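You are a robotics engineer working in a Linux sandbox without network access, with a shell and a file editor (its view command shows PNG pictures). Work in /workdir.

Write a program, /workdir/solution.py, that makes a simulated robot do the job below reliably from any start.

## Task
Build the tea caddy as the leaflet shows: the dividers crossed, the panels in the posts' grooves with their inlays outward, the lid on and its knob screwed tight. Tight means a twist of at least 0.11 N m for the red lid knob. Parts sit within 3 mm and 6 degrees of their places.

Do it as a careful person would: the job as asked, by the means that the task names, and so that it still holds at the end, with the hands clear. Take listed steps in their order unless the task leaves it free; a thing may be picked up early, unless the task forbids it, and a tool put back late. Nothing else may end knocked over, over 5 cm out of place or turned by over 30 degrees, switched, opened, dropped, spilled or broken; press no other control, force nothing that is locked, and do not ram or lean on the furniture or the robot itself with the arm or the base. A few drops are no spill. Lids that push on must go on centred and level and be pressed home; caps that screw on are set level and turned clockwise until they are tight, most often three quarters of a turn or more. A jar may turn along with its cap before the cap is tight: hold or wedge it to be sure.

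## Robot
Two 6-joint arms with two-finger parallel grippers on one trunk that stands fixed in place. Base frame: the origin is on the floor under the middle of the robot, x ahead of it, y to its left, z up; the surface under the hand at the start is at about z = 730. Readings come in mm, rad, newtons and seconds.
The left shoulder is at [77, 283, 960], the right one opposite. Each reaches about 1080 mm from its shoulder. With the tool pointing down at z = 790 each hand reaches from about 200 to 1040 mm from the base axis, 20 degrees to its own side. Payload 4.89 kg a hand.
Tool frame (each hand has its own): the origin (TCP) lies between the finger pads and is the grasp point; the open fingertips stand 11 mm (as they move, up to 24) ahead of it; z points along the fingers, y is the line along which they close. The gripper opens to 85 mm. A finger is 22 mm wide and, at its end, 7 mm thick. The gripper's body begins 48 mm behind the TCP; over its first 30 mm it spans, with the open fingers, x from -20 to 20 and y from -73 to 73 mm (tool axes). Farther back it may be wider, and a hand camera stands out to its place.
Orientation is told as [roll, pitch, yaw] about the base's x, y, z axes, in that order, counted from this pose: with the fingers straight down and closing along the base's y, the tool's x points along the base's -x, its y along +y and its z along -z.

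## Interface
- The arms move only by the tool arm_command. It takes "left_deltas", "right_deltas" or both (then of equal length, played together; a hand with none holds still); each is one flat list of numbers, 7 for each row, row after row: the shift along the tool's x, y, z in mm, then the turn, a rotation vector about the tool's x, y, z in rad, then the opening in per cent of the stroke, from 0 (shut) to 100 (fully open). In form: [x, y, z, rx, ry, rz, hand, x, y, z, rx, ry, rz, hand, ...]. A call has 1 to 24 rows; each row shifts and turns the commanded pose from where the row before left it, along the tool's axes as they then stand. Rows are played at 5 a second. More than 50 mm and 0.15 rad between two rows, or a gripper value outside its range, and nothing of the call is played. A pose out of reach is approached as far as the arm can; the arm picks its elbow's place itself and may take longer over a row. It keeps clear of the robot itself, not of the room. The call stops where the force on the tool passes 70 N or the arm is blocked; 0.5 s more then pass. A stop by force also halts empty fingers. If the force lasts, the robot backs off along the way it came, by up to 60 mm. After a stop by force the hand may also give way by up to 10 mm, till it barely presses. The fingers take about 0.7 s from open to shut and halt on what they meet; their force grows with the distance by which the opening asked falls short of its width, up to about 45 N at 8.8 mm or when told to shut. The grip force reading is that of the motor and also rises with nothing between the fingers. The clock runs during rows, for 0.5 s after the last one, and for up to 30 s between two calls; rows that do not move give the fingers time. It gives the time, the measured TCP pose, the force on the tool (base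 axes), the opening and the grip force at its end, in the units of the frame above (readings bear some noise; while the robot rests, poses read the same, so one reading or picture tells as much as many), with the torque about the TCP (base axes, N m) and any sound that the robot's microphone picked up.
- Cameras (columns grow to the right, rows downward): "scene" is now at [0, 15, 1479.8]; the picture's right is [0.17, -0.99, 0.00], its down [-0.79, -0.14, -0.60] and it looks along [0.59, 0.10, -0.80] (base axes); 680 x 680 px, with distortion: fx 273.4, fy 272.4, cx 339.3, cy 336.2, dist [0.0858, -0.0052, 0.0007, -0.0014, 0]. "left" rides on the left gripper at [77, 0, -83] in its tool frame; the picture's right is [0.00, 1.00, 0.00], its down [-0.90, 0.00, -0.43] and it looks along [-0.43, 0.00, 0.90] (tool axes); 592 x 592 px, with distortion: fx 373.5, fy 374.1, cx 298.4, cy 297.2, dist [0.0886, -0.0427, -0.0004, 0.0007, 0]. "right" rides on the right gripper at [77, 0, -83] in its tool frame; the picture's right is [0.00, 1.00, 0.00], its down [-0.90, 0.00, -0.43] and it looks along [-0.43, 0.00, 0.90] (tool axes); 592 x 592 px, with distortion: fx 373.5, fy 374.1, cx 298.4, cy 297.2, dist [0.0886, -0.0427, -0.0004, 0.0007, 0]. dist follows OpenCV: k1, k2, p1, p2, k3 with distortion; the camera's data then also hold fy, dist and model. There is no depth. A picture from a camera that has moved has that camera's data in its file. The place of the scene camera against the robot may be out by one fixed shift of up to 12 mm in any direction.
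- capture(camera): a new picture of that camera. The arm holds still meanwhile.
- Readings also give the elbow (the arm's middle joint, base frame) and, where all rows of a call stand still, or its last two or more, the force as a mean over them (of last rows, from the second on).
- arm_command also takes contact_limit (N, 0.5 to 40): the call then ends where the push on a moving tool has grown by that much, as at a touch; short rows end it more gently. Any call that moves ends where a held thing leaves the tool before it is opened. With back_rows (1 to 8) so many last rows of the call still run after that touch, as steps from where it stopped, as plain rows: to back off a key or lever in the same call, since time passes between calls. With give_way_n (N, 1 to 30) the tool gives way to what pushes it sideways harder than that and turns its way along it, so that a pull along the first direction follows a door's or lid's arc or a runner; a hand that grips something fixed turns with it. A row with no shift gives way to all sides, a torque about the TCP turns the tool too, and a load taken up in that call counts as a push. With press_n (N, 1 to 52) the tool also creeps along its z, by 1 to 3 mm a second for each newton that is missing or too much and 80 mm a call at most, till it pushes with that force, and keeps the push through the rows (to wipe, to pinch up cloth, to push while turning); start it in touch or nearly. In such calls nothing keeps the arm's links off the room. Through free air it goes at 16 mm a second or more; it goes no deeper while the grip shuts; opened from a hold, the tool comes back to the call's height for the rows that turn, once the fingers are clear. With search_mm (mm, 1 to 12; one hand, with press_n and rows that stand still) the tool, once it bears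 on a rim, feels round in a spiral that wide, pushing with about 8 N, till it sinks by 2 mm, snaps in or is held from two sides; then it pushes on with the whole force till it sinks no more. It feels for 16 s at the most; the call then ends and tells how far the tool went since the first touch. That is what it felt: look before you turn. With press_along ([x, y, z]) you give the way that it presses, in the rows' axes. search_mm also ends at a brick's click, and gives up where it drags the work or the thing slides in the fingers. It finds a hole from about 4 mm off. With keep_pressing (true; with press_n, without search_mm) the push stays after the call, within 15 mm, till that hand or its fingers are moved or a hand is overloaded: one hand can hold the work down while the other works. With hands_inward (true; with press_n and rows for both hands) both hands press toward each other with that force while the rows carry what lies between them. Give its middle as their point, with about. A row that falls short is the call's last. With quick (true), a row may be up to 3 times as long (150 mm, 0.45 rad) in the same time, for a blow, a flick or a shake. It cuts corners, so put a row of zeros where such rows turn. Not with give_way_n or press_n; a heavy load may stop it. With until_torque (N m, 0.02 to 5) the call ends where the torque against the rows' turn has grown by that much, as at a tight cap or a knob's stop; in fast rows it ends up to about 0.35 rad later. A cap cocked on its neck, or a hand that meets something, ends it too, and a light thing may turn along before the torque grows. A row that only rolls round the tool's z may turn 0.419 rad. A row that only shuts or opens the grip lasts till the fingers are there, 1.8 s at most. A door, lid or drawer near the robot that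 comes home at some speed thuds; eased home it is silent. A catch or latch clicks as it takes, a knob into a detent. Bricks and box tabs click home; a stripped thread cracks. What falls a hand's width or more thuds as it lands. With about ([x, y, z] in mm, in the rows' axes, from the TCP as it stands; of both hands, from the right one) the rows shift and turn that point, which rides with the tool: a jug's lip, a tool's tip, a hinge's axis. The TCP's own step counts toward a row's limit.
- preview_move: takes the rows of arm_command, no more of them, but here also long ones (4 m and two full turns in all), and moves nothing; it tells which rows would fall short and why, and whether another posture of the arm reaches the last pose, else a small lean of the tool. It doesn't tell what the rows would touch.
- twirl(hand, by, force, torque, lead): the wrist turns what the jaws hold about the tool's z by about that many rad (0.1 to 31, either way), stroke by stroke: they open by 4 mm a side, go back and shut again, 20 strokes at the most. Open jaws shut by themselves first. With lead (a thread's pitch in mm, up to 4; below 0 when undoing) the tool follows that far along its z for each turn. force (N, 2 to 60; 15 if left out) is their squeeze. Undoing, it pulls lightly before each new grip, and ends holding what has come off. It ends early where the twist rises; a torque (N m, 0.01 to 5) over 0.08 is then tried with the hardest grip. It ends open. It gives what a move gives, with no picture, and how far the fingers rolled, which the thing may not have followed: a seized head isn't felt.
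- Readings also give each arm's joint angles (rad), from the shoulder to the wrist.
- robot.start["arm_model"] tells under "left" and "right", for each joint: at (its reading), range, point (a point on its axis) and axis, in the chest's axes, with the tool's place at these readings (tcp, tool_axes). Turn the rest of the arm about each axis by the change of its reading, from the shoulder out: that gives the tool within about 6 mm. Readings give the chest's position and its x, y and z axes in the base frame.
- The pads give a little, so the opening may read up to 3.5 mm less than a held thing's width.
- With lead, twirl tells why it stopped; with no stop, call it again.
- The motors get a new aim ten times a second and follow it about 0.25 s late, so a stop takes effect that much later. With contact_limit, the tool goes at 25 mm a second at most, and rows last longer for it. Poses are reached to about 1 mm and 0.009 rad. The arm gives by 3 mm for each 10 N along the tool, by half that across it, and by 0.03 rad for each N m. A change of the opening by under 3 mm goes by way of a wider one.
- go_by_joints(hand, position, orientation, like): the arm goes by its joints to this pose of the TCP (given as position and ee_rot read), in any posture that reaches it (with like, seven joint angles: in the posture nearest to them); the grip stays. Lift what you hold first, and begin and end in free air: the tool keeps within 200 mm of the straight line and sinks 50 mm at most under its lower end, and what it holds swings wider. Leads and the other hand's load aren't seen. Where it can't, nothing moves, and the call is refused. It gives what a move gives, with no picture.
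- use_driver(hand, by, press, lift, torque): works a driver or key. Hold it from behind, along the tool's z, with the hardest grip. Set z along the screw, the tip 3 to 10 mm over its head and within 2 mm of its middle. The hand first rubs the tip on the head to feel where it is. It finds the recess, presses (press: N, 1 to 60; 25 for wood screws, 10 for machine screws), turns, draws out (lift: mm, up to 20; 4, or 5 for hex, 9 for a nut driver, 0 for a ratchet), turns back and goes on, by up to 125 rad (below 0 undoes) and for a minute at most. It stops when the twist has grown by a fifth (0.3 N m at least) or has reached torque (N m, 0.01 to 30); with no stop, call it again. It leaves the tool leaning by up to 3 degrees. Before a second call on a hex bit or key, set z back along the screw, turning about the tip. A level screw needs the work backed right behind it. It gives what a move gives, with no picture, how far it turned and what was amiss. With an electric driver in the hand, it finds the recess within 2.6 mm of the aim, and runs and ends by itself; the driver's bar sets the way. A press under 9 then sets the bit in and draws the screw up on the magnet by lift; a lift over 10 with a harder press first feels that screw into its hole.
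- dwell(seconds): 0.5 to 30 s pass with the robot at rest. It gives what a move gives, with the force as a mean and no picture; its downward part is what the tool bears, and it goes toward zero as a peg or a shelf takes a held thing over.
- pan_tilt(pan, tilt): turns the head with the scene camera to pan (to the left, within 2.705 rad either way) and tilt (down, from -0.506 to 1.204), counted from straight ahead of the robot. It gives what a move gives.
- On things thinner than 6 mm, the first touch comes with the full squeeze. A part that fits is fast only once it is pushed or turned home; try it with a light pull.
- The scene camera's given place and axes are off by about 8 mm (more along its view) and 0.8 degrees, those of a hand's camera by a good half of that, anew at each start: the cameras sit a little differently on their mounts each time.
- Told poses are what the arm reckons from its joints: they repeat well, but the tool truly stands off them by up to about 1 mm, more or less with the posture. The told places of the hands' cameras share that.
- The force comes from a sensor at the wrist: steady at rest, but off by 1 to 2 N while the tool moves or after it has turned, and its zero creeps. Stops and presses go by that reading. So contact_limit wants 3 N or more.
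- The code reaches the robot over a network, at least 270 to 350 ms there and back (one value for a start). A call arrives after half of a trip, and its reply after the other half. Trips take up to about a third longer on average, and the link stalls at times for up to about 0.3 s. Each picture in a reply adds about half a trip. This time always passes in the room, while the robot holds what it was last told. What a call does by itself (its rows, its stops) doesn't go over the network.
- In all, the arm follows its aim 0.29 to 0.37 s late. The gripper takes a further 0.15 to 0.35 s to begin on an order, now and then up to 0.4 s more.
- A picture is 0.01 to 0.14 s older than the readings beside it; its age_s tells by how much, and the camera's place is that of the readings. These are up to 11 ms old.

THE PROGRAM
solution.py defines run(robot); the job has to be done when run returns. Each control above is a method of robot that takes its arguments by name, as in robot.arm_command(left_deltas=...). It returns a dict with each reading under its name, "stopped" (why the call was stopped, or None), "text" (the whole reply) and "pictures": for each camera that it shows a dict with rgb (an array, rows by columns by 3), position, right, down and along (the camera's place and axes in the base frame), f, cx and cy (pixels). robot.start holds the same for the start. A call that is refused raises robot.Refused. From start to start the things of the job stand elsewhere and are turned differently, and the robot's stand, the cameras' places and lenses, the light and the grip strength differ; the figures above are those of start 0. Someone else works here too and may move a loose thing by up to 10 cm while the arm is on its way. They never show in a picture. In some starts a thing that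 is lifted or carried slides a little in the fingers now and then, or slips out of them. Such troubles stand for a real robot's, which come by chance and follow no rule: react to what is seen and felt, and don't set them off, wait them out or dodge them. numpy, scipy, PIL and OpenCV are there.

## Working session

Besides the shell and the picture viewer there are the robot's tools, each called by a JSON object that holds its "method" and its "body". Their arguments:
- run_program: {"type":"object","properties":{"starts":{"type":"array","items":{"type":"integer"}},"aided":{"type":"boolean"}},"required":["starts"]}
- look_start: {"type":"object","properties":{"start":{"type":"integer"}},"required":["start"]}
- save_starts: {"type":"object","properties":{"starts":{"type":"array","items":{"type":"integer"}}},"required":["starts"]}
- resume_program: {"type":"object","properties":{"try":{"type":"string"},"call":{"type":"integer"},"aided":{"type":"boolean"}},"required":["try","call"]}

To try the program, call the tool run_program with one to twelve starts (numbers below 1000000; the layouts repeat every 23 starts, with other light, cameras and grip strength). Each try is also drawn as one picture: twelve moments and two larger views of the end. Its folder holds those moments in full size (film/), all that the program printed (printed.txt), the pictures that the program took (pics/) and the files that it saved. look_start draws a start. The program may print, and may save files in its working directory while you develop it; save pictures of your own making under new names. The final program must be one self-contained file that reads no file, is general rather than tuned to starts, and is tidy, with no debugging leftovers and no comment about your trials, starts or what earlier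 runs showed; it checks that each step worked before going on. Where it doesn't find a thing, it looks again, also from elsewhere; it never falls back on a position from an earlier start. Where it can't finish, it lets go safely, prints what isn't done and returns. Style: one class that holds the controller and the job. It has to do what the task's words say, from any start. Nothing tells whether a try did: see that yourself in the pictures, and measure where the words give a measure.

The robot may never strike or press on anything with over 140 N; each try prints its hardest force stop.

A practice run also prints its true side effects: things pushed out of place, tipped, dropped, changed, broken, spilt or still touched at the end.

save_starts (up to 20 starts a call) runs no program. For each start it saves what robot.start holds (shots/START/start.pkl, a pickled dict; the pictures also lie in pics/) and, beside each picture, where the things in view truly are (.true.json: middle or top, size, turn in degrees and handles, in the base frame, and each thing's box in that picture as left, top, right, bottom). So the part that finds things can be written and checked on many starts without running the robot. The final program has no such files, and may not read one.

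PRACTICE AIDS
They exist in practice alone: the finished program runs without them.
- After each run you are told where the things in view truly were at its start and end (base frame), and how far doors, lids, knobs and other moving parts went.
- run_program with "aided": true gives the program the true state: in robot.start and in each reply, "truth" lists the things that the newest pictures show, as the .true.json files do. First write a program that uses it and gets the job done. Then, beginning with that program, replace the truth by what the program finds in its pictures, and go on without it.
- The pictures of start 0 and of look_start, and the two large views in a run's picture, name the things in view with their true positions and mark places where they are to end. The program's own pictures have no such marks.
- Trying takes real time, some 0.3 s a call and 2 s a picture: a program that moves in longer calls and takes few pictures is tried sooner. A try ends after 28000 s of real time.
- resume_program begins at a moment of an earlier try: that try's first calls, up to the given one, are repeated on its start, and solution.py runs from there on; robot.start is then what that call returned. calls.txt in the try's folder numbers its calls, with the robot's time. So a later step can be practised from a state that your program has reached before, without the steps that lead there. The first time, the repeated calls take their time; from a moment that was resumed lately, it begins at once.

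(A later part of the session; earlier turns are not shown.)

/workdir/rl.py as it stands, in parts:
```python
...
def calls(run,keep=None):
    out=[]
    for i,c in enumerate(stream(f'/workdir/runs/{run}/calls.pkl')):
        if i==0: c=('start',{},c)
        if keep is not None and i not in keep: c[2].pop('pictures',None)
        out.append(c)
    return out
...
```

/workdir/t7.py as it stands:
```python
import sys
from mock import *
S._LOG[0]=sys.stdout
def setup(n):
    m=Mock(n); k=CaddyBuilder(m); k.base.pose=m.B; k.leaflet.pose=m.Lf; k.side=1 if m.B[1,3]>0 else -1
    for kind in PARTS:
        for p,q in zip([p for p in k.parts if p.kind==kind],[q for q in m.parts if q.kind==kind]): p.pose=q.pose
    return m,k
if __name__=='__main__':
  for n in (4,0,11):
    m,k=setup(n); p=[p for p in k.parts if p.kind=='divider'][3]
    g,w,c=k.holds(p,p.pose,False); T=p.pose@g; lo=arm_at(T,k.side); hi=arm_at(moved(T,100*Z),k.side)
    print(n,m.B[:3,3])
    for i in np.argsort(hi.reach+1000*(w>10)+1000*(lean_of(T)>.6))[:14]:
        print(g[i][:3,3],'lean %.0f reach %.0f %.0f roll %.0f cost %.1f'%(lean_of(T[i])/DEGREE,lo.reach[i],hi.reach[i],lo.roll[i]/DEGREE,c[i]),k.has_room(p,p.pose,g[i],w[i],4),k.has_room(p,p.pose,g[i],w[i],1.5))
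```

```bash
cd /workdir; cat src/g_job.py src/z_dbg.py
```

```text
    # ------------------------------------------------------------ handling

    def measure_held(self, by_base):
        """See how the held part lies between the fingers: it may have slid down, but not up."""
        part, view = self.held, self.look(by_base)
        part.pose, spin = self.tool @ part.first_grip, 0.04 * (part is self.lid)
        slid = self.track(part, view, (0.8, 0.3, 0.3, 0.003, 0.012, 0.002 + spin), (3, 0, 3, 0, 0.05, spin),
                          self.tool[:3, :3], placed(self.tool, part.taken_at[None])[0, 2] + 1.5)
        part.grip = inv(self.tool) @ part.pose
        if slid:
            part.first_grip = part.grip
        return view

    def pick(self, move):
        """Look at the part once more from above, then grasp it."""
        part, self.opening = move.part, STROKE
        self.travel(part.pose @ move.reach)
        expected, part.sure, self.astray = part.pose, False, part
        self.track(part, self.look(), (1.5, 1.5, 0.3, 0.005, 0.005, 0.03), (3, 3, 0, 0, 0, 0.04))
        if not part.seen or gap_between(part.pose, expected)[0] > 6:
            part.pose = expected
            raise Mishap(f"the {part.kind} has moved")
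        target = part.pose @ move.reach
        self.opening = min(move.width + 2 * FINGER_PLAY, STROKE)
        above = moved(target, Z * round(self.tool[2, 3] - target[2, 3]))
        self.glide([*tool_line(self.tool, above, self.side)] + [above] * 4)
        self.approach(target)
        self.grip(0)
        if not -3.5 < self.gap - move.width < 2.5:
            self.grip(move.width + 2 * FINGER_PLAY)
            raise Mishap(f"the fingers missed the {part.kind}")
        part.width, part.grip, self.held = move.width, inv(move.grasp), part
        part.grip[[0, 2], 3] = (inv(self.tool) @ part.pose)[[0, 2], 3]
        part.first_grip, part.taken_at = part.grip, part.grip[:3, 3]

    def approach(self, target):
        """Bring the open fingers down round a part, feeling for anything in their way."""
        depth = round(self.tool[2, 3] - target[2, 3])
        count = max(depth // 5, 1)
        shifts = np.round(np.outer(np.arange(1, count + 1) / count, -depth * Z)
                          + (target[:3, 3] - self.tool[:3, 3]) * (1, 1, 0))
        if self.play(moved(self.tool, shifts), contact_limit=7) and self.tool[2, 3] > target[2, 3] + 3:
            raise Mishap("the fingers met something on the way down")

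    def drag(self, part):
        """Slide a part that cannot be grasped where it lies onto free ground."""
        path, self.opening = self.plan_drag(part), 0.0
        part.sure, self.astray = False, part
        self.travel(path[0])
        depth = round(self.tool[2, 3] - path[0, 2, 3])
        if not self.lower([5] * (depth // 5 - 2) + [2] * 10, 4):
            raise Mishap(f"the fingertips missed the {part.kind}")
        shifts = path[:, :3, 3] - path[0, :3, 3]
        self.play(moved(self.tool, shifts), press_n=5)
        part.pose = moved(part.pose, shifts[-1])
        self.get_clear()

    def height_over(self, goal):
        """How far the held part's lowest point is above the goal's."""
        boxes = self.held.shape.boxes
        return heights(self.held.pose @ boxes)[0].min() - heights(goal @ boxes)[0].min()

    def align(self, goal, height, tries=4):
        """Put the held part's lower end over the goal, trading half degrees against millimetres."""
        part, aim = self.held, moved(goal, height * Z)
        keys = CORNERS * np.minimum(part.shape.half, (50, 50, np.inf))
        keys = keys[np.argsort(keys @ goal[2, :3])[:4]]
        for _ in range(tries):
            turns = np.round(turn_of(aim @ inv(part.pose)) / TURN_STEP) + grid(*[(-1, 0, 1)] * 3)
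            turns = np.vstack([np.zeros(3), turns * TURN_STEP])
            poses = moved(self.tool, turn=turns) @ part.grip
            errors = placed(aim, keys) - placed(poses, keys)
            shifts = np.round(errors.mean(1))
            shifts[0] = 0
            left = (errors - shifts[:, None]) * (1, 1, 0.15)
            costs = np.sqrt(dot(left, left).mean(1)) + 10 * norm(turn_of(aim @ inv(poses)), axis=1)
            costs[0] -= 0.1
            best = costs.argmin()
            if best == 0:
                break
            self.glide(tool_line(self.tool, moved(self.tool, shifts[best], turns[best]), self.side))

    def sink(self, goal, height, limit):
        """Go down to a height over the goal, slowly at both ends; return whether it was stopped."""
        depth = round(self.height_over(goal) - height)
        fast = max(depth - 8, 0) // 3
        steps = [1] * min(depth, 6) + [3] * fast + [1] * (depth - 6 - 3 * fast)
        return bool(steps) and self.lower(steps, limit)

    def enter(self, aim, gate, below, view, by_base=True):
        """Take the held part past a narrow opening, gate mm over its goal, and on to below.

        aim gives that goal from the newest view, which is also returned.
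        """
        for hop in HOPS:
            goal = aim(view)
            self.align(moved(goal, goal[:3, :2] @ hop), gate + 2.5)
            if not self.sink(goal, below, 5) or self.height_over(goal) < max(gate - 6, gate / 2):
                return view
            self.rise(3)
            view = self.measure_held(by_base)
        raise Mishap(f"the {self.held.kind} does not go in")

    def bring(self, goal, height, by_base):
        """Carry the held part to a height over the goal; return the view from there."""
        self.travel(goal @ inv(self.held.grip))
        self.measure_held(by_base)
        self.align(goal, self.height_over(goal), tries=1)
        depth = round(self.height_over(goal) - height)
        if self.lower([5] * (depth // 5) + [depth % 5], 7):
            raise Mishap(f"the {self.held.kind} met something on the way down")
        return self.measure_held(by_base)

    def seat(self, goal):
        """Lower the held part until it bears on its seat."""
        for limit in (5, 8, 12):
            self.sink(goal, -5, limit)
            if self.height_over(goal) < 1.2:
                break
        if not -4.5 < self.height_over(goal) < 6:
            raise Mishap(f"the {self.held.kind} does not reach its seat")

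    def release(self):
        part, self.held = self.held, None
        self.grip(part.width + 2 * FINGER_PLAY)
        self.get_clear()
        self.grip(STROKE)

    def put_down(self, rest):
        """Leave the held part on the table or, on its end, in a rack."""
        part = self.held
        if part.kind in RACKS and abs(rest[2, 0]) > 0.7:
            self.enter(lambda _: rest, RAIL_HEIGHT, 0, self.bring(rest, RAIL_HEIGHT + 5, False), False)
            self.seat(rest)
        else:
            self.travel(rest @ inv(part.grip))
            depth = round(self.height_over(rest))
            if not self.lower([5] * (depth // 5 - 2) + [2] * 12, 7) or self.height_over(rest) > 20:
                raise Mishap(f"the {part.kind} does not come to rest")
        self.release()
        part.pose = rest

    def put_aside(self):
        """Put the held part down wherever the present grasp allows."""
        part = self.held
        rests, grasp = self.rests(part), inv(part.grip)
        costs = self.strain(rests @ grasp) + self.random.uniform(0, 0.5, len(rests))
        for rest in rests[np.argsort(costs)[:np.isfinite(costs).sum()]]:
            if self.has_room(part, rest, grasp, part.width, 1.5):
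                return self.put_down(rest)
        raise Mishap(f"there is no place to put the {part.kind} down")

    def withdraw(self):
        """Let go of what is held, on whatever lies below it, and take the hand away."""
        if self.held:
            self.lower([4] * int((self.held.pose[2, 3] - SURFACE) / 4 + 2), 6)
            self.release()
        if self.leaflet.pose is not None:
            self.get_clear()
        self.park()

    # ------------------------------------------------------------ the job

    def across_slots(self, view, goal):
        """Where an upper divider must start, to meet the slots of the lower ones as they stand."""
        ends = []
        for part in self.parts:
            if part.kind == "divider" and part.step and not part.step.crossing:
                part.pose = part.goal
                self.fit(part, [view], (0.7, 0.3, 0.1, 0.015, 0.002, 0.004), axes=part.pose[:3, :3],
                         radii=(4, 2, 2))
                slots = placed(inv(goal) @ part.pose, np.array([(-19, 0, 0), (19, 0, 0)]))
                ends.append(slots[abs(slots[:, 1]).argmin(), :2])
        (x0, y0), (x1, y1) = ends
        return goal @ frame(((x0 + x1) / 2, (y0 + y1) / 2, 0), Z * 0.6 * (y1 - y0) / (x1 - x0))

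    def insert(self, goal, step):
        """Take the held part through the step's openings, or just straighten it if it is in."""
        distance, angle = gap_between(self.held.pose, goal)
        if distance < 8 and angle < 0.3 and abs(self.height_over(goal)) < 2:
            self.rise(2)
            self.measure_held(True)
            self.align(goal, 2)
        else:
            view = self.bring(goal, step.gates[0] + 5, True)
            for gate, below in zip(step.gates, step.gates[1:]):
                view = self.enter(lambda view: self.across_slots(view, goal), gate, below + 2.5, view)
            self.enter(lambda _: goal, step.gates[-1], 1, view)
        self.seat(goal)
        self.release()

    def knob_seat(self, turn):
        return frame(placed(self.lid.pose, KNOB_SEAT[None])[0], turn_of(turn))

    def start_thread(self, goal):
        """Set the held knob on the stud; it has taken once the lid hangs from it."""
        lid = self.lid
        view = self.bring(self.knob_seat(goal), THREAD + 9, False)
        for hop in HOPS[::2]:
            self.fit(lid, [view], (1, 1, 0.5, 0.003, 0.003, 0.01), radii=(5, 3, 2))
            resting = lid.pose = frame([*lid.pose[:2, 3], lid.goal[2, 3]], turn_of(lid.pose) * Z)
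            thread = moved(self.knob_seat(goal), THREAD * Z)
            self.align(moved(thread, [*1.5 * hop, 0]), 5)
            self.sink(thread, -4, 5)
            self.rise(5)
            self.settle(lid, [self.look()], (1, 1, 3, 0.02, 0.02, 0.02), (1, 1, 2, 0.03, 0.03, 0.03), count=900)
            hangs, lid.pose = lid.pose[2, 3] > resting[2, 3] + 2.2, resting
            if hangs:
                return self.lower([1] * 10, 5)
            view = self.measure_held(False)
        raise Mishap("the knob does not take on its stud")

    def screw_on(self, goal):
        """Set the held knob on the lid's stud, turn it until it is tight and return its seat."""
        if gap_between(self.held.pose, self.knob_seat(goal))[0] > THREAD + 1:
            self.start_thread(goal)
        self.held, upright = None, self.tool
        for _ in range(6):
            self.reading = self.robot.twirl(hand=self.hand, by=9, force=20, torque=TWIST, lead=PITCH)
            self.opening = self.gap
            if "torque" in (self.reading["stopped"] or ""):
                self.get_clear()
                self.settle(self.lid, [self.look(by_base=True)], (3, 3, 0, 0, 0, 0.15),
                            (1, 1, 0.3, 0.003, 0.003, 0.02), count=1500)
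                return self.knob_seat(goal)
            shift = np.round(upright[:3, 3] - self.tool[:3, 3]) * (1, 1, 0)
            self.glide([moved(self.tool, shift, np.cross(self.tool[:3, 2], upright[:3, 2]))])
        raise Mishap("the knob does not get tight")

    def sits(self, part, goal):
        distance, angle = gap_between(part.pose, goal)
        if part is self.knob:
            angle = 0
        return part.seen and distance < (1.2 if part.kind == "divider" else 2) and angle < 3.5 * DEGREE

    def check(self, part, goal):
        """See that the part sits at its goal; if that is in doubt, look again from two sides."""
        part.pose = goal
        self.track(part, self.look(by_base=True), (1, 1, 0.4, 0.01, 0.01, 0.03), (2, 2, 1, 0.02, 0.02, 0.08))
        if not self.sits(part, goal):
            part.pose = goal
            self.settle(part, self.side_views(part, 200), (2, 2, 2, 0.04, 0.04, 0.08),
                        (2, 2, 2, 0.05, 0.05, 0.1), count=600)
        if not self.sits(part, goal):
            raise Mishap(f"the {part.kind} does not sit right")

    def choose(self, step):
        """The parts that may serve for the step; one that has strayed onto the base comes first."""
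        astray = self.astray
        if astray and not astray.sure:
            self.find(astray)
        loose = [part for part in self.parts
                 if part.kind == step.kind and not part.step and part.pose is not None]
        if not loose:
            self.look_round()
            raise Mishap(f"no {step.kind} was in sight")
        on_base = [part for part in loose if gap_between(part.pose, self.base.pose)[0] < 130]
        return on_base or loose

    def advance(self, step):
        """One move toward the step's end: a closer look, a change of grasp or the fitting itself."""
        self.get_clear()
        if self.held:
            return self.put_aside()
        parts = self.choose(step)
        move = self.plan(parts, self.base.pose @ step.poses)
        part = move.part if move else parts[0]
        if not part.sure:
            return self.find(part)
        if not move:
            return self.drag(part)
        self.pick(move)
        if not move.final:
            return self.put_down(move.target)
        if part is self.knob:
            self.check(part, self.screw_on(move.target))
        else:
            self.insert(move.target, step)
            self.check(part, move.target)
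        part.step, part.goal, self.astray = step, move.target, None

    def done(self, step):
        return any(part.step is step for part in self.parts)

    def install(self, step):
        """Do one step of the leaflet, through as many moves and mishaps as it takes."""
        mishaps = 0
        for _ in range(25):
            try:
                self.advance(step)
            except (Mishap, self.robot.Refused) as mishap:
                print(f"{step.name}: {mishap}")
                mishaps += 1
            if self.done(step):
                return
            if mishaps > 5:
                break
        raise Mishap(f"gave up on {step.name}")

    def square_lid(self):
        """Tightening the knob may turn the lid along; if so, lift it by its boss and set it back."""
        lid, knob = self.lid, self.knob
        lid.shape = Record(**vars(lid.shape))
        lid.shape.boxes = np.vstack([lid.shape.boxes, frame(KNOB_SEAT) @ knob.shape.boxes])
        knob.pose = None
        try:
            self.check(lid, lid.goal)
        except Mishap:
            step, lid.step, lid.sure = lid.step, None, lid.seen
            self.install(step)

    def build(self):
        self.find_board()
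        views = self.circle_base() + self.sweep()
        self.calibrate(views)
        self.take_stock(views)
        for step in STEPS:
            self.install(step)
        self.square_lid()

    def run(self):
        for work in (self.build, self.withdraw):
            try:
                work()
            except (Mishap, self.robot.Refused) as mishap:
                print(f"Stopped: {mishap}")
        undone = [step.name for step in STEPS if not self.done(step)]
        print("Not done: " + ", ".join(undone) if undone else "The caddy is built.")


def run(robot):
    CaddyBuilder(robot).run()


# ---------------------------------------------------------------- development only
import pickle as _pk, time as _time, traceback as _tb
cv2.setNumThreads(1)
np.set_printoptions(precision=2, suppress=True, linewidth=220)
_LOG = [None]
_DEV, DROPS, ALL, MOCK = {}, {}, STEPS, False
def L(*a):
    print(*a, file=_LOG[0], flush=True)
class _Rec:
    def __init__(s, robot, keep=True):
        s._r, s.start, s.Refused, s.n, s.t = robot, robot.start, robot.Refused, 0, 0
        s._f = open('calls.pkl', 'wb') if keep else None
        if keep: _pk.dump(robot.start, s._f)
    def __getattr__(s, name):
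        def call(**k):
            r = getattr(s._r, name)(**k); s.n += 1; s.t = r.get('time', s.t); s.truth = r.get('truth')
            if s._f: _pk.dump((name, k, r), s._f); s._f.flush()
            extra = [l for l in r.get('text', '').split('\n') if l and not l.startswith(('left', 'right', 'time', 'chest', 'head', 'stopped', 'truth', 'pic'))]
            if name != 'capture' and (extra or name == 'twirl'): L('      #%d %s' % (s.n, name), r.get('stopped'), extra[:4])
            return r
        return call
class Dbg(CaddyBuilder):
    def rel(s, T, G=None):
        D = inv(s.base.pose if G is None else G) @ T
        return '%s %s' % (D[:3, 3].round(2), (turn_of(D) / DEGREE).round(2))
    def tag(s): return '#%d t%.0f cpu%.0f' % (s.robot.n, s.robot.t, _time.process_time())
    def play(s, poses, **o):
        try: r = super().play(poses, **o)
        finally:
            rd = s.reading
            if 'contact_limit' in o or rd['stopped']:
                L('     ', s.tag(), 'play', len(poses), o, 'F', rd[s.hand + '_force'], 'gap', s.gap, (rd['stopped'] or '')[:70], 'held ' + s.rel(s.held.pose, s.G) if s.held and hasattr(s, 'G') else 'tool ' + s.rel(s.tool, poses[-1]))
        return r
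    def look(s, by_base=False):
        v = super().look(by_base); v.n = s.robot.n
        if by_base: L('     ', s.tag(), 'sway', v.sway * [1, 1, 1, 1e3, 1e3, 1e3])
        return v
    def tr(s, part):
        T = [t for t in getattr(s.robot, 'truth', None) or [] if part.kind in t['name'] and ('knob' in t['name']) == (part.kind == 'knob')]
        if not T or part.pose is None: return ''
        t = min(T, key=lambda t: norm(part.pose[:3, 3] - t['centre']))
        return 'TRUTH d %s yaw %s tilt %s' % ((part.pose[:3, 3] - t['centre']).round(1), t['yaw'], t['tilt'])
    def fit(s, thing, views, *a, **k):
        r = super().fit(thing, views, *a, **k); s.sc = r; return r
    def track(s, part, view, *a):
        b = part.pose; r = super().track(part, view, *a); n = len(s.outline(part, view))
        L('    ', s.tag(), 'track', part.kind, s.rel(part.pose, b), 'seen', part.seen, 'SHIFT' * int(r), 'n', n, 'q %.2f' % (edge_score(view, smooth(view), part.pose[None], s.outline(part, view))[0] / max(n, 1)), s.tr(part))
        s.snap(part, [view], b); return r
    def snap(s, part, views, before=None):
        if s.robot._f:
            with open('fits.pkl', 'ab') as f:
                _pk.dump([(v.n, part.kind, project(v, placed(part.pose, s.outline(part, v)[:, :3])).astype(np.float32), project(v, placed(s.base.pose, s.outline(s.base, v)[:, :3])).astype(np.float32)) for v in views], f)
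    def recognise(s, part, views, poses):
        super().recognise(part, views, poses)
        L('    ', s.tag(), 'recognise', part.kind, len(poses), s.rel(part.pose), 'up', part.pose[2, :3], 'seen', part.seen, s.tr(part))
        if len(views) < 4: s.snap(part, views)
    def calibrate(s, views):
        super().calibrate(views); L(s.tag(), 'calib', s.base.pose[:3, 3], turn_of(s.base.pose) / DEGREE, s.mount * [1, 1, 1, 1e3, 1e3, 1e3], 'sway', np.abs([v.sway for v in views]).max(0) * [1, 1, 1, 1e3, 1e3, 1e3])
    def take_stock(s, views):
        super().take_stock(views); L(s.tag(), 'stock: missing', [p.kind for p in s.parts if p.pose is None], 'leaflet', (inv(s.base.pose) @ s.leaflet.pose)[:2, 3])
    def pick(s, m):
        t = m.part.pose @ m.grasp; g = m.target @ m.grasp
        L('  ', s.tag(), 'pick', m.part.kind, s.rel(m.part.pose), 'final' if m.final else 'REST ' + s.rel(m.target), 'w', m.width, 'tcp', m.grasp[:3, 3].round(), 'lean %.0f>%.0f roll %.0f>%.0f reach %.0f>%.0f' % (lean_of(t) / DEGREE, lean_of(g) / DEGREE, arm_at(t, s.side).roll / DEGREE, arm_at(g, s.side).roll / DEGREE, arm_at(t, s.side).reach, arm_at(g, s.side).reach))
        s.picks = getattr(s, 'picks', 0) + 1; super().pick(m); L('     ', s.tag(), 'gap', s.gap)
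    def bring(s, goal, *a):
        s.G = goal; return super().bring(goal, *a)
    def put_down(s, goal):
        s.G = goal; return super().put_down(goal)
    def drag(s, part):
        L('  ', s.tag(), 'DRAG', part.kind, s.rel(part.pose)); super().drag(part); L('  ', s.tag(), 'dragged to', s.rel(part.pose))
    def settle(s, part, views, *a, **k):
        b = part.pose; r = super().settle(part, views, *a, **k)
        if part is s.lid and s.held is s.knob: L('    ', s.tag(), 'lid test', s.rel(part.pose, b), s.tr(part)); s.snap(part, views)
        return r
    def plan(s, parts, goals):
        t = _time.process_time(); m = super().plan(parts, goals)
        if m is None or _time.process_time() - t > 3: L('  ', s.tag(), 'plan', m is not None, '%.0fs' % (_time.process_time() - t))
        return m
    def travel(s, goal):
        n = getattr(s, 'stepno', -1)
        if s.held and n in DROPS and not MOCK:
            f = DROPS.pop(n); s.get_clear(); end = s.lifted(goal); path = tool_line(s.tool, moved(s.tool, (end[:3, 3] - s.tool[:3, 3]) * f[0] + s.base.pose[:3, :3] @ (*f[1:], 0)), s.side)
            s.glide(path); L('  ', s.tag(), 'TEST DROP at', s.rel(s.held.pose)); h, s.held = s.held, None
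            s.opening = h.width + 12; s.glide(tool_line(s.tool, moved(s.tool, unit((end[:3, 3] - s.tool[:3, 3]) * (1, 1, 0)) * 45), s.side)); s.grip(0); s.held = h
        super().travel(goal)
    def insert(s, goal, step):
        s.G = goal; return super().insert(goal, step)
    def seat(s, goal):
        super().seat(goal); L('    ', s.tag(), 'seated', s.rel(s.held.pose, goal))
    def align(s, goal, h, tries=4):
        n = s.robot.n; super().align(goal, h, tries)
        low = np.array([[0, 0, -np.sign(goal[2, 2]) * s.held.shape.half[2]]])
        L('     ', s.tag(), 'align', s.robot.n - n, s.rel(s.held.pose, s.G), 'foot', placed(inv(s.G) @ s.held.pose, low)[0, :2], 'aim', (inv(s.G) @ goal)[:2, 3])
    def check(s, part, goal):
        try: super().check(part, goal)
        finally: L('    ', s.tag(), 'check', s.rel(part.pose, goal), part.seen)
    def install(s, step):
        s.stepno = next(i for i, t in enumerate(ALL) if t is step); L(s.tag(), '==', s.stepno, step.name)
        try: super().install(step)
        except Mishap as e:
            if not _DEV: raise
            print('SKIP', e); L(s.tag(), 'GAVE UP'); s.astray = None
            if s.held: raise
    def advance(s, step):
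        try: super().advance(step)
        except Exception as e:
            L('  ', s.tag(), 'MISHAP', repr(e)); raise
    def make_view(s, picture, mount):
        if s.robot._f:
            with open('state.pkl', 'ab') as f: _pk.dump((s.robot.n, s.side, s.mount, s.base.pose, s.leaflet.pose, s.board_tint, [(p.kind, p.pose, p is s.held, getattr(p, 'first_grip', None), p.step and p.step.name) for p in s.parts]), f)
        return super().make_view(picture, mount)
def run(robot, keep=True, log='log.txt'):
    _LOG[0] = open(log, 'w')
    _DEV.update(_DEVS.get('%.0f' % robot.start['left_position'][0], _DEVS.get('any', {}))); DROPS.update({int(k): v for k, v in _DEV.get('drops', {}).items()}); L('dev', _DEV)
    if _DEV.get('random'):
        g = np.random.default_rng(int(abs(robot.start['left_position'][0]) * 10)); DROPS.update({int(k): [float(np.clip(round(g.uniform(-0.1, 1.15), 2), 0, 1)), 0, 0] for k in g.choice(14, _DEV['random'], replace=False)}); L(DROPS)
    b = Dbg(_Rec(robot, keep))
    try: b.run()
    except Exception:
        L(_tb.format_exc()); print(_tb.format_exc()[-300:])
    L(b.tag(), 'END', [st.name for st in STEPS if not b.done(st)])
    return b
```

```bash
cd /workdir; ls runs | tail -40; cat rp.py; cat lg.sh; cat /tmp/f.sh; cat ed.py; cat rl.py
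```

```text
011_start10
011_start11
011_start13
011_start14
011_start15
011_start2
011_start21
011_start3
011_start6
011_start7
012_start0
012_start10
012_start15
012_start21
012_start4
012_start7
013_start24
013_start27
013_start30
013_start33
013_start38
013_start44
014_start50
014_start51
014_start53
014_start55
014_start57
014_start58
015_start50
015_start51
015_start53
015_start55
015_start57
015_start58
016_start50
016_start51
016_start53
016_start55
016_start57
016_start58
import importlib, sys, types, numpy as np, cv2
cv2.setNumThreads(1)
np.set_printoptions(precision=2, suppress=True, linewidth=200)
import core as S
from rl import *
_cache={}
def load(run, keep=None):
    if run not in _cache or keep is not None:
        _cache[run]=(calls(run,keep), {s[0]:s for s in stream(f'/workdir/runs/{run}/state.pkl')})
    return _cache[run]
def replay(run,n,by_base=False,data=None):
    C,St=data or load(run,{n})
    _,side,mount,base,leaf,tint,parts=St[n][:7]
    k=n
    while 'left_position' not in C[k][2]: k-=1
    rb=types.SimpleNamespace(start=C[k][2], capture=lambda camera: C[n][2])
    b=S.CaddyBuilder(rb); b.side,b.mount,b.base.pose,b.leaflet.pose,b.board_tint=side,mount,base,leaf,tint
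    for p,(kind,pose,held,fg,step) in zip(b.parts,parts):
        p.pose=pose; p.step=next((s for s in S.STEPS if s.name==step),None)
        if held: b.held=p; p.first_grip=p.grip=fg; p.width=b.gap; p.taken_at=fg[:3,3]
    v=b.look(by_base); v.n=n; b.truth=C[n][2].get('truth')
    return b,v
def rel(T,G):
    D=S.inv(G)@T; return '%s %s'%(D[:3,3].round(2),(S.turn_of(D)/S.DEGREE).round(2))
def rect(v,pose,xs,zs,y=0,s=12):
    X,Zz=np.meshgrid(np.arange(*xs,1/s),np.arange(zs[1],zs[0],-1/s))
    P=S.placed(pose,np.stack([X,0*X+y,Zz],-1).reshape(-1,3)); U=S.project(v,P).reshape(*X.shape,2)
    return cv2.remap(v.image,U.astype(np.float32),None,cv2.INTER_CUBIC)
#!/bin/bash
# lg.sh run from to
awk -v a=$2 -v b=$3 '{ if (match($0,/#[0-9]+/)) n=substr($0,RSTART+1,RLENGTH-1)+0; if (n>=a && n<=b) print }' runs/$1/log.txt | sed -E "s/ cpu[0-9]+//; s/ t[0-9]+ / /; s/\{'contact_limit': ([0-9]+)\}/L\1/; s/stopped in row ([0-9]+) .{12,14} the force on the tool changed by[ a-z]* (held|tool)/TOUCH\1 \2/; s/ gap [0-9.]+ (TOUCH|held)/ \1/; s/  +/ /g; s/\[ /[/g; s/ \]/]/g" | cut -c1-${4:-170}
f () 
{ 
    grep -E "== |MISHAP|TEST|DRAG|dragged|plan |stock|GAVE|pick |recognise" runs/016_start$1/log.txt | awk -v a=$2 -v b=$3 '{ if (match($0,/#[0-9]+/)) n=substr($0,RSTART+1,RLENGTH-1)+0; if (n>=a && n<=b) print }' | sed -E "s/ t[0-9]+ cpu[0-9]+//; s/  +/ /g; s/\[ /[/g; s/ \]/]/g; s/([0-9]\.[0-9])[0-9]/\1/g; s/ roll.*//" | cut -c1-170
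}
def edit(p, pairs):
    p='/workdir/src/'+p; s=open(p).read()
    for a,b in pairs:
        if isinstance(a,tuple):
            i=s.index(a[0]); j=s.index(a[1],i) if a[1] else len(s); s=s[:i]+b+s[j:]
        else:
            assert s.count(a)==1,(p,a,s.count(a)); s=s.replace(a,b)
    open(p,'w').write(s)
import pickle,sys,os
import numpy as np,cv2
from PIL import Image
def stream(f):
    with open(f,'rb') as h:
        while True:
            try: yield pickle.load(h)
            except EOFError: return
def calls(run,keep=None):
    out=[]
    for i,c in enumerate(stream(f'/workdir/runs/{run}/calls.pkl')):
        if i==0: c=('start',{},c)
        if keep is not None and i not in keep: c[2].pop('pictures',None)
        out.append(c)
    return out
def pic(c): return list(c[2]['pictures'].values())[0]
def sheet(ims,f,cols):
    h=max(i.shape[0] for i in ims); w=max(i.shape[1] for i in ims); M=np.zeros((h*((len(ims)+cols-1)//cols),w*cols,3),np.uint8)
    for i,im in enumerate(ims): M[i//cols*h:i//cols*h+im.shape[0],i%cols*w:i%cols*w+im.shape[1]]=im
    Image.fromarray(M).save(f)
def tile(rgb,U,size,label,full=False,gain=1.5,B=None):
    if full or U is None or not len(U): c=np.array([296,296]); r=296
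    else: c=(U.min(0)+U.max(0))/2; r=np.ptp(U,axis=0).max()/2+25
    s=size/(2*r); M=np.array([[-s,0,size/2+s*c[0]],[0,-s,size/2+s*c[1]]]); im=cv2.warpAffine(cv2.convertScaleAbs(rgb,alpha=gain),M,(size,size),flags=cv2.INTER_CUBIC)
    for P,col in((B,(255,0,255)),(U,(0,255,255))):
        if P is not None:
            for u in P@M[:,:2].T+M[:,2]: cv2.circle(im,tuple(np.round(u).astype(int)),1 if s>1.5 else 0,col,-1)
    cv2.putText(im,label,(4,14),0,.5,(255,255,0),1); return im
if __name__=='__main__':
    size,cols=int(sys.argv[1]),int(sys.argv[2]); ims=[]
    for a in sys.argv[3:]:
        run,ns=a.split(':'); ns=ns.split(','); C=calls(run,{int(n.rstrip('f')) for n in ns}); F={}
        for f in stream(f'/workdir/runs/{run}/fits.pkl'):
            for n,kind,U,B in f: F[n]=U,B
        for n in ns:
            k=int(n.rstrip('f')); U,B=F.get(k,(None,None)); ims.append(tile(pic(C[k])['rgb'],U,size,run[4:]+' '+n,n[-1]=='f',B=B))
    sheet(ims,'/workdir/m1.png',cols)
```

```bash
cd /workdir; cat t20.py; cat cases.json; cat mock.py; cat t16.py
```

```text
"""benchmark of find on real pictures: python3 t20.py [seeds] [case numbers]"""
from rp import *
from core import *
import time, json
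CASES=[tuple(c) for c in json.load(open('cases.json'))]
def setup(run,ns,kind):
    D=load(run,set(ns)); b,_=replay(run,ns[-1],False,D); views=[]; truth=[]
    for n in ns:
        b2,v=replay(run,n,False,D); views.append(v); truth+=b2.truth or []
    return b,views,truth
def astray(b,kind,at):
    return min([p for p in b.parts if p.kind==kind and not p.step],key=lambda p:1e4 if p.pose is None else norm(p.pose[:3,3]-at))
if __name__=='__main__':
    seeds=int(sys.argv[1]) if len(sys.argv)>1 else 3; ims=[]
    for i,(run,ns,kind,at,within) in enumerate(CASES):
        if len(sys.argv)>2 and str(i) not in sys.argv[2:]: continue
        b,views,truth=setup(run,ns,kind); at=np.array(at,float); p=astray(b,kind,at); known=p.pose; b.astray=p; out=[]; t=time.time()
        for seed in range(seeds):
            b.random=np.random.default_rng(seed); p.pose=known
            b.identify(p,views,within)
            e=norm(p.pose[:3,3]-at); out.append('%s%.1f'%('' if p.seen else '!',e))
        print(i,run,ns,kind,' '.join(out),'up',p.pose[2,:3],'%.1fs'%((time.time()-t)/seeds),flush=True)
        for v in views[:2]: ims.append(tile(v.image,project(v,placed(p.pose,b.outline(p,v)[:,:3])),320,'%d #%d'%(i,v.n),gain=1.2))
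    sheet(ims,'m1.png',4)
[["015_start55",[282,284],"panel",[794,381,748],120],
 ["015_start55",[286,288],"panel",[794,381,748],250],
 ["015_start55",[290,292],"panel",[794,381,748],120],
 ["015_start55",[419,421],"panel",[1009,188,744],120],
 ["015_start55",[423,425],"panel",[1009,188,744],250],
 ["014_start55",[337,339],"panel",[932,255,750],120],
 ["012_start15",[244,246],"divider",[654,129,745],400]]
import sys,json,pickle,time
from solution import *
import solution as S
NAME=dict(lid='veneered',panel='inlaid',divider='slotted',post='grooved',knob='red lid')
COL=dict(table=(190,160,120),board=(125,130,122),dark=(100,76,63),green=(68,100,72),orange=(170,105,65),pale=(215,195,160),red=(160,55,42),paper=(200,192,182),black=(30,30,30),wood=(200,160,110))
class Refused(Exception): pass
PROPS=dict(chock=frame((106,36,-9.6),(0,.19,0))@frame(turn=QUARTER*Z)@UP['y'],top=frame((5,10,43.6),.4*Z)@UP['y'],rail=frame((-190,30,-7.5),(-.17,0,0))@UP['-y'],
 wall=frame((96,-62,-5),1.5*Z)@UP['x'],lean=frame((-10,98,-4),(-.45,0,0))@UP['y'],onbase=frame((-5,-55,7.6),.1*Z)@UP['y'])
class Mock:
    Refused=Refused
    def __init__(s,n,drop=None):
        s.st=pickle.load(open(f'/workdir/shots/{n}/start.pkl','rb')); s.start=s.st; s.rng=np.random.default_rng(n); s.drop=drop or {}; s.np=0
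        T={}
        for c in('scene','left','right'):
            for t in json.load(open(f'/workdir/shots/{n}/pics/000_{c}.true.json'))['things']: T[(t['name'],tuple(t['centre']))]=t
        T=list(T.values()); b=[t for t in T if t['name']=='caddy base'][0]; s.B=frame([*b['centre'][:2],755],b['yaw']*DEGREE*Z)
        l=[t for t in T if 'leaflet' in t['name']]; s.Lf=frame([*l[0]['centre'][:2],730],l[0]['yaw']*DEGREE*Z)@frame((0,-96,0)) if l else s.B@frame((0,290,-25))
        s.parts=[]
        for k in('divider','panel'):
            for i,y in enumerate(RACK_ROWS): s.parts.append(Record(kind=k,pose=s.B@frame((RACKS[k].x,y,-16+PARTS[k].half[2]))@FLIPS[int(k=='divider' and i>1)]))
        for t in T:
            for k in('lid','post','knob'):
                if t['name'].startswith(NAME[k]): s.parts.append(Record(kind=k,pose=frame(t['centre'],t['yaw']*DEGREE*Z)@frame(turn=round(t['tilt']/90)*QUARTER*X)))
        s.H={h:frame(s.st[h+'_position'],Rotation.from_euler('xyz',s.st[h+'_ee_rot']).as_rotvec())@DOWN for h in('left','right')}
        s.gap=dict(left=85.,right=85.); s.held=None; s.t=0; s.mount=frame(s.rng.normal(size=3)*3,s.rng.normal(size=3)*.005); s.tw=0; s.minc=99
        sp=[(-80,-66.25),(-66.25,-53.75),(-53.75,53.75),(53.75,66.25),(66.25,80)]
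        s.bb=s.B@np.array([box(a,b,(-16,-11 if i%2 and j%2 else 0)) for i,a in enumerate(sp) for j,b in enumerate(sp)]+list(BASE.boxes[1:]))
    def read(s,stopped=None):
        r=dict(time=s.t,stopped=stopped,text='')
        for h in s.H: r.update({h+'_position':s.H[h][:3,3].round(1).tolist(),h+'_ee_rot':Rotation.from_matrix((s.H[h]@DOWN)[:3,:3]).as_euler('xyz').round(3).tolist(),h+'_finger_gap':s.gap[h],h+'_force':[0,0,0],h+'_wrist_torque':[0,0,0]})
        return r
    def world(s,without=None):
        return np.vstack([s.B@JIG.boxes,s.bb,s.Lf@frame(turn=-27*DEGREE*X)@box(210,(0,2),(0,297))[None]]+[p.pose@PARTS[p.kind].boxes[:7 if not(p.kind=='lid' and s.held and s.held.kind=='knob') else 6 ] if p.kind=='lid' else p.pose@PARTS[p.kind].boxes for p in s.parts if p is not without and not(p.kind=='knob' and s.tw>=3)])
    def arm_command(s,contact_limit=None,press_n=None,**k):
        (key,rows),=[(a,b) for a,b in k.items() if a.endswith('deltas')]; h=key[:-7]; rows=np.reshape(rows,(-1,7)); s.t+=.8
        assert len(rows)<=24 and norm(rows[:,:3],axis=1).max()<=50 and norm(rows[:,3:6],axis=1).max()<=.15 and 0<=rows[:,6].min() and rows[:,6].max()<=100,rows
        for r in rows:
            s.t+=.2; old=s.H[h]; new=old@frame(r[:3],r[3:6]); a=arm_at(new,1 if h=='left' else -1)
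            if a.reach>815 or abs(a.roll)>172*DEGREE: S.L('MOCK out of reach',a.reach,a.roll)
            want=r[6]*.85
            if press_n:
                p=min(s.parts,key=lambda p:norm((p.pose-old)[:2,3])); up=max(UP.values(),key=lambda u:u[2,:3]@p.pose[2,:3]); yaw=turn_of(p.pose@inv(up))*Z
                q=(p.pose+new-old)[:3,3]; l=placed(inv(s.B),q[None])[0]; q[2]=755+(-16 if beyond(BOARD,l)<0 else -25)+abs(up[2,:3])@PARTS[p.kind].half
                p.pose=frame(q,yaw)@up; s.H[h]=new; continue
            if s.held and want>s.gap[h]: s.held=None
            if not s.held:
                if want<s.gap[h]:
                    for p in s.parts:
                        sw=(old@box(11,s.gap[h]/2,(fingertip(30)-37,fingertip(30)-.5)))[None]; bx=p.pose@PARTS[p.kind].boxes
                        hit=[b for b in bx if clearance(sw,b[None],2)<0]
                        if hit and want<3:
                            y=placed(inv(old)@np.array(hit),CORNERS)[...,1]; want=np.ptp(y) if p.kind not in('lid','knob') else dict(lid=44,knob=30)[p.kind]; p.pose=moved(p.pose,-old[:3,1]*(y.max()+y.min())/2); s.held=p; s.G=inv(old)@p.pose; s.np+=1; s.nrow=0; break
                s.gap[h]=want
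            W=s.world(s.held); n=int(norm(r[:3])/.5)+1 if contact_limit else 1
            for i in range(1,n+1):
                H=old@frame(r[:3]*i/n,r[3:6]*i/n); own=np.vstack([H@finger_boxes(s.gap[h]),H@HAND_BOXES,link_boxes(H,1 if h=='left' else -1)])
                c=clearance(own,W,3); c2=clearance(H@s.G@PARTS[s.held.kind].boxes,W,3) if s.held else 9
                if s.held and s.held.kind=='knob':
                    lid=[p for p in s.parts if p.kind=='lid'][0]; d=(inv(lid.pose)@H@s.G)[:3,3]
                    if norm(d[:2])<10: c2=min(c2,d[2]-30 if not hasattr(s,'eng') else (H@s.G)[2,3]-s.eng-30)
                    if norm(d[:2])<2 and d[2]<30.1 and not hasattr(s,'eng'): s.eng=lid.pose[2,3]
                    if hasattr(s,'eng'): lid.pose[2,3]=max(s.eng,(H@s.G)[2,3]-30); c2=(H@s.G)[2,3]-s.eng-30
                if contact_limit and min(c,c2)<-.6: return s.read('stopped: the force on the tool changed by as much as was asked')
                if not contact_limit and min(c,c2)<-1.5: S.L('MOCK collision hand %.1f held %.1f'%(c,c2)); s.minc=min(s.minc,c,c2)
                s.H[h]=H
                if s.held: s.held.pose=H@s.G
            if s.held:
                s.nrow+=1
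                if s.np in s.drop and s.nrow==s.drop[s.np][0]:
                    if s.drop[s.np][1] in PROPS: p=s.held; s.held=None; s.gap[h]=0; p.pose=s.B@PROPS[s.drop[s.np][1]]; return s.read()
                    up=UP[s.drop[s.np][1]]; p=s.held; s.held=None; s.gap[h]=0
                    for _ in range(999):
                        q=(inv(s.B)@p.pose)[:2,3]+s.rng.normal(size=2)*(20+_); lev=-16 if abs(q[0])<400 and -110<q[1]<190 else -25
                        P=s.B@frame([*q,lev+abs(up[2,:3])@PARTS[p.kind].half],s.rng.uniform(0,7)*Z)@up
                        if clearance(P@PARTS[p.kind].boxes,s.world(p)[2:],9)>8 and clearance(P@PARTS[p.kind].boxes,s.world(p),3)>-.1 and q[1]>-150: break
                    p.pose=P; S.L('MOCK drop',p.kind,q); return s.read('stopped: left the tool')
        return s.read()
    def dwell(s,seconds): return s.read()
    def twirl(s,hand,**k):
        s.tw+=1; s.t+=35; kn=[p for p in s.parts if p.kind=='knob'][0]; kn.pose=moved(kn.pose,-1.2*Z); s.held=None; s.gap[hand]=44.5
        if s.tw==3:
            for p in s.parts:
                if p.kind=='lid': p.pose=moved(p.pose,turn=-.17*Z)
        return s.read('the twist at the wrist rose to the torque asked for' if s.tw>=3 else None)
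    def capture(s,camera):
        p=dict(s.st['pictures'][camera]); told=s.H[camera]@CAMERA; C=told@s.mount; s.t+=.5
        p.update(position=told[:3,3],right=told[:3,0],down=told[:3,1],along=told[:3,2])
        v=Record(pose=C,lens=Record(f=p['f'],fy=p['fy'],cx=p['cx'],cy=p['cy'],dist=p['dist']))
        if not hasattr(s,'rays'):
            u=grid(range(592),range(592))[:,::-1]; q=cv2.undistortPoints(u[:,None].copy(),np.array([[p['f'],0,p['cx']],[0,p['fy'],p['cy']],[0,0,1]]),np.array(p['dist']))[:,0]
            s.rays=np.c_[q,np.ones(len(q))].reshape(592,592,3).astype(np.float32)
        img=np.zeros((592,592,3),np.float32)+(70,48,38); dep=np.full((592,592),1e9,np.float32)
        J=s.B@JIG.boxes; items=[(J[0]@box(1.01,1.02,1),'table',None),(J[1],'board',None)]+[(b,'wood',None) for b in J[2:]]+[(b,'dark',None) for b in s.bb[:25]]+[(b,'green',None) for b in s.bb[25:]]
        items+=[(s.Lf@frame(turn=-27*DEGREE*X)@box(210,(0,2),(0,297)),'paper',None)]+[(b,'black',None) for b in s.H[camera]@finger_boxes(s.gap[camera])]
        for q in s.parts:
            bx=PARTS[q.kind].boxes
            if q.kind=='knob':
                bx=[b for z in range(-15,15) for b in drum(np.interp(z+.5,[-15,-12.3,-9,-6,-1,9,13,14.8,15],[11,11,8.5,8.5,15,15,12,6,0])*1.03,(z,z+1))]
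            items+=[(q.pose@b,dict(lid='dark',panel='pale',divider='orange',post='dark',knob='red')[q.kind],q) for b in bx]
        for b,col,q in items:
            P=placed(b,grid(*[(-1,0,1)]*3)); z=(P-C[:3,3])@C[:3,2]
            if z.max()<1: continue
            u=project(v,P); lo,hi=(np.clip(u.min(0)-3,0,592).astype(int),np.clip(u.max(0)+4,0,592).astype(int)) if z.min()>20 else((0,0),(592,592))
            if hi[0]<=lo[0] or hi[1]<=lo[1]: continue
            sl=np.s_[lo[1]:hi[1],lo[0]:hi[0]]; M=(inv(b)@C).astype(np.float32); d=s.rays[sl]@M[:3,:3].T+1e-12; a=(-1-M[:3,3])/d; c=(1-M[:3,3])/d
            tn=np.minimum(a,c); tf=np.maximum(a,c); t0=np.maximum(np.maximum(tn[...,0],tn[...,1]),tn[...,2]); ok=(np.minimum(np.minimum(tf[...,0],tf[...,1]),tf[...,2])>t0)&(t0>0)&(t0<dep[sl])
            ax=tn[ok].argmax(-1); nrm=unit(b[:3,:3].T)[ax]*-np.sign(d[ok][np.arange(len(ax)),ax])[:,None]; cc=np.tile(np.float32(COL[col]),(len(ax),1))
            if q is not None:
                l=placed(inv(q.pose)@C,s.rays[sl][ok]*t0[ok][:,None])
                if q.kind=='panel': cc[(l[:,1]<-3.4)&(abs(l[:,0])/32.3+abs(l[:,2])/17<1)]=COL['red']
                if q.kind=='lid': top=(abs(l[:,2]+2)<.1)&(abs(l[:,:2]).max(1)<60); cc[top]=np.where((abs(l[top,0])>abs(l[top,1]))[:,None],COL['pale'],COL['orange'])
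                if q.kind=='knob': nrm=unit((l-(0,0,3))@q.pose[:3,:3].T)
            img[sl][ok]=cc*(.72+nrm@np.array([.1,.06,.28]))[:,None]; dep[sl][ok]=t0[ok]
        p['rgb']=np.clip(cv2.GaussianBlur(img,(0,0),.7)+s.rng.normal(size=img.shape)*1.5,0,255).astype(np.uint8); s.last=p['rgb']
        return dict(pictures={camera:p})
if __name__=='__main__':
    for a in sys.argv[1:]:
        n,*d=a.split(','); m=Mock(int(n),{int(x.split(':')[0]):(int(x.split(':')[1]),x.split(':')[2]) for x in d}); t=time.time()
        b=S.run(m,False,f'/tmp/mock{n}.txt'); print(a,'sim %.0f s, %d calls, cpu %.0f, picks %d, minc %.1f'%(m.t,b.robot.n,time.time()-t,m.np,m.minc),sum(p.step is not None for p in b.parts),flush=True)
        cv2.imwrite('/workdir/m3.png',m.last[::-1,::-1,::-1])
from t7 import *
from rl import tile,sheet
n=int(sys.argv[1]); ims=[]
for spec in sys.argv[2:]:
    kind,prop=spec.split(':')
    m,k=setup(n); m.mount=np.eye(4)
    L=[(p,q) for p,q in zip([p for p in k.parts if p.kind=='divider'],[q for q in m.parts if q.kind=='divider'])]
    for (p,q),st in zip(L[:3],STEPS): p.pose=q.pose=p.goal=m.B@st.poses[0]; p.step=st
    p=[p for p in k.parts if p.kind==kind][-1]; q=[p for p in m.parts if p.kind==kind][-1]
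    q.pose=m.B@PROPS[prop]
    while clearance(q.pose@p.shape.boxes,k.solids(p))<-.2: q.pose=moved(q.pose,.3*Z)
    p.pose=moved(q.pose,(30,-20,10)); p.pose[:3,:3]=np.eye(3); k.astray=p; t=time.time()
    k.look_round=lambda: print('LOOK ROUND')
    vs=[]; o=k.side_views; k.side_views=lambda *a: (vs.append(o(*a)),vs[-1])[1]
    if len(sys.argv)==3:
        o2=k.search
        def se(*a,**kw):
            r=o2(*a,**kw); print('search',kw,[(P[:3,3]-q.pose[:3,3],P[2,:3]) for P in r]); pl=k.polls(p,a[1],True); print(colour_score(p.shape,q.pose[None],pl)); sheet([v.image[::-2,::-2] for v in a[1]]+[cv2.cvtColor(((w[p.shape.colours[0]].astype(float)[::-1,::-1]+1)*127).astype(np.uint8),cv2.COLOR_GRAY2RGB) for v,w in pl],'m1.png',4); return r
        k.search=se
    k.find(p); print(spec,'sure',p.sure,'err',(p.pose-q.pose)[:3,3],'ang %.1f'%(min(gap_between(p.pose@a,q.pose)[1] for a in FLIPS)/DEGREE),'views',2*len(vs),'%.1fs'%(time.time()-t),'true clearance %.1f'%clearance(q.pose@p.shape.boxes,k.solids(p)))
    v=vs[-1][0]; ims.append(tile(v.image,project(v,placed(p.pose,k.outline(p,v)[:,:3])),300,spec,gain=1.2))
    p.pose=q.pose; t=time.time(); st=[s for s in STEPS if s.kind==kind][-1]; mv=k.plan([p],m.B@st.poses)
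    if mv: print('   grasp w',mv.width,'lean %.0f'%(lean_of(p.pose@mv.reach)/DEGREE),'to',(inv(m.B)@mv.target)[:3,3],mv.target[2,:3],'%.1fs'%(time.time()-t))
    else:
        try: path=k.plan_drag(p); print('   drag',(inv(m.B)@path[[0,-1]])[:,:3,3].ravel(),'%.1fs'%(time.time()-t))
        except Exception as e: print('   ',e,'%.1fs'%(time.time()-t))
sheet(ims,'m2.png',4)
```

```bash
cd /workdir; cat > t21.py <<'E'
from rl import *
import glob
for d in sorted(glob.glob('runs/01[2-6]_*')):
    run=d[5:]; C=calls(run,set()); out=[]
    for h in('left','right'):
        E=[(c[2][h+'_elbow'],c[2][h+'_position'],c[2][h+'_joint angles'][1],i) for i,c in enumerate(C) if h+'_elbow' in c[2]]
        e=min(E,key=lambda e:e[0][0]); out.append('%s %s tcp %s j2 %.2f #%d'%(h[0],np.round(e[0]).astype(int),np.round(e[1]).astype(int),e[2],e[3]))
    print(run,*out,flush=True)
E
python3 t21.py
```

```text
012_start0 l [ -55  370 1366] tcp [ 450  420 1079] j2 -0.30 #531 r [ -54 -371 1367] tcp [ 450 -420 1080] j2 -0.29 #10
012_start10 l [ -53  372 1367] tcp [ 451  420 1081] j2 -0.29 #548 r [ -54 -371 1367] tcp [ 450 -420 1080] j2 -0.29 #1
012_start15 l [ -56  370 1366] tcp [ 449  419 1080] j2 -0.30 #247 r [ -54 -371 1366] tcp [ 450 -420 1080] j2 -0.30 #1
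012_start21 l [ -54  371 1367] tcp [ 450  418 1080] j2 -0.29 #229 r [ -55 -370 1366] tcp [ 449 -420 1080] j2 -0.30 #1
012_start4 l [ -53  371 1367] tcp [ 450  420 1080] j2 -0.29 #473 r [ -54 -370 1366] tcp [ 450 -420 1079] j2 -0.30 #1
012_start7 l [ -54  371 1367] tcp [ 450  419 1080] j2 -0.29 #26 r [-112 -509 1339] tcp [ 253 -202  958] j2 -0.47 #14
013_start24 l [ -54  370 1366] tcp [ 450  420 1079] j2 -0.30 #500 r [ -54 -371 1367] tcp [ 450 -419 1080] j2 -0.30 #1
013_start27 l [ -53  371 1367] tcp [ 450  420 1080] j2 -0.29 #480 r [ -54 -371 1367] tcp [ 450 -419 1080] j2 -0.29 #1
013_start30 l [ -54  370 1367] tcp [ 450  420 1080] j2 -0.29 #1 r [-109 -509 1340] tcp [ 253 -201  956] j2 -0.46 #14
013_start33 l [ -53  371 1367] tcp [ 451  420 1081] j2 -0.29 #473 r [ -55 -370 1366] tcp [ 449 -420 1080] j2 -0.30 #1
013_start38 l [ -53  371 1367] tcp [ 450  419 1083] j2 -0.29 #435 r [ -55 -370 1366] tcp [ 449 -420 1080] j2 -0.30 #1
013_start44 l [ -55  371 1366] tcp [ 449  418 1080] j2 -0.30 #609 r [ -54 -371 1367] tcp [ 450 -420 1079] j2 -0.29 #1
014_start50 l [ -54  370 1366] tcp [ 450  420 1079] j2 -0.30 #425 r [ -53 -371 1367] tcp [ 450 -420 1080] j2 -0.29 #1
014_start51 l [ -53  371 1367] tcp [ 450  420 1080] j2 -0.29 #423 r [ -54 -371 1367] tcp [ 450 -420 1080] j2 -0.29 #115
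014_start53 l [ -54  371 1367] tcp [ 450  420 1080] j2 -0.29 #412 r [-111 -508 1339] tcp [ 254 -203  956] j2 -0.47 #14
014_start55 l [ -57  370 1366] tcp [ 448  419 1079] j2 -0.30 #541 r [ -54 -371 1367] tcp [ 450 -420 1080] j2 -0.29 #102
014_start57 l [ -53  372 1367] tcp [ 451  419 1080] j2 -0.29 #22 r [-111 -509 1339] tcp [ 253 -203  958] j2 -0.47 #14
014_start58 l [ -53  372 1367] tcp [ 450  419 1080] j2 -0.29 #415 r [ -54 -370 1367] tcp [ 450 -420 1080] j2 -0.29 #1
015_start50 l [ -54  371 1367] tcp [ 450  419 1080] j2 -0.29 #432 r [ -53 -371 1367] tcp [ 450 -420 1080] j2 -0.29 #1
015_start51 l [ -54  371 1367] tcp [ 451  421 1080] j2 -0.30 #431 r [ -54 -371 1367] tcp [ 450 -420 1080] j2 -0.29 #318
015_start53 l [ -54  370 1366] tcp [ 450  420 1080] j2 -0.30 #1 r [-107 -507 1341] tcp [ 254 -200  957] j2 -0.46 #14
015_start55 l [ -53  371 1367] tcp [ 449  420 1079] j2 -0.29 #736 r [ -54 -371 1367] tcp [ 450 -420 1080] j2 -0.29 #8
015_start57 l [ -53  372 1367] tcp [ 451  419 1080] j2 -0.29 #28 r [-112 -510 1338] tcp [ 253 -204  957] j2 -0.47 #14
015_start58 l [ -52  372 1367] tcp [ 451  419 1081] j2 -0.29 #452 r [ -53 -371 1367] tcp [ 451 -420 1080] j2 -0.29 #76
016_start50 l [ -55  371 1366] tcp [ 449  418 1080] j2 -0.30 #578 r [ -53 -371 1367] tcp [ 450 -420 1080] j2 -0.29 #1
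016_start51 l [ -54  371 1366] tcp [ 450  420 1079] j2 -0.30 #642 r [ -54 -370 1366] tcp [ 450 -420 1080] j2 -0.30 #1
016_start53 l [ -55  371 1366] tcp [ 451  420 1082] j2 -0.30 #668 r [-266 -406 1232] tcp [ 252 -309  953] j2 -0.88 #668
016_start55 l [  46  409 1385] tcp [ 544  409 1051] j2 -0.04 #0 r [ -54 -371 1367] tcp [ 450 -420 1080] j2 -0.29 #39
016_start57 l [ -53  372 1367] tcp [ 450  420 1080] j2 -0.29 #79 r [-112 -510 1338] tcp [ 253 -202  956] j2 -0.47 #14
016_start58 l [ -55  370 1366] tcp [ 450  418 1080] j2 -0.30 #602 r [ -54 -370 1367] tcp [ 450 -420 1080] j2 -0.29 #1
```

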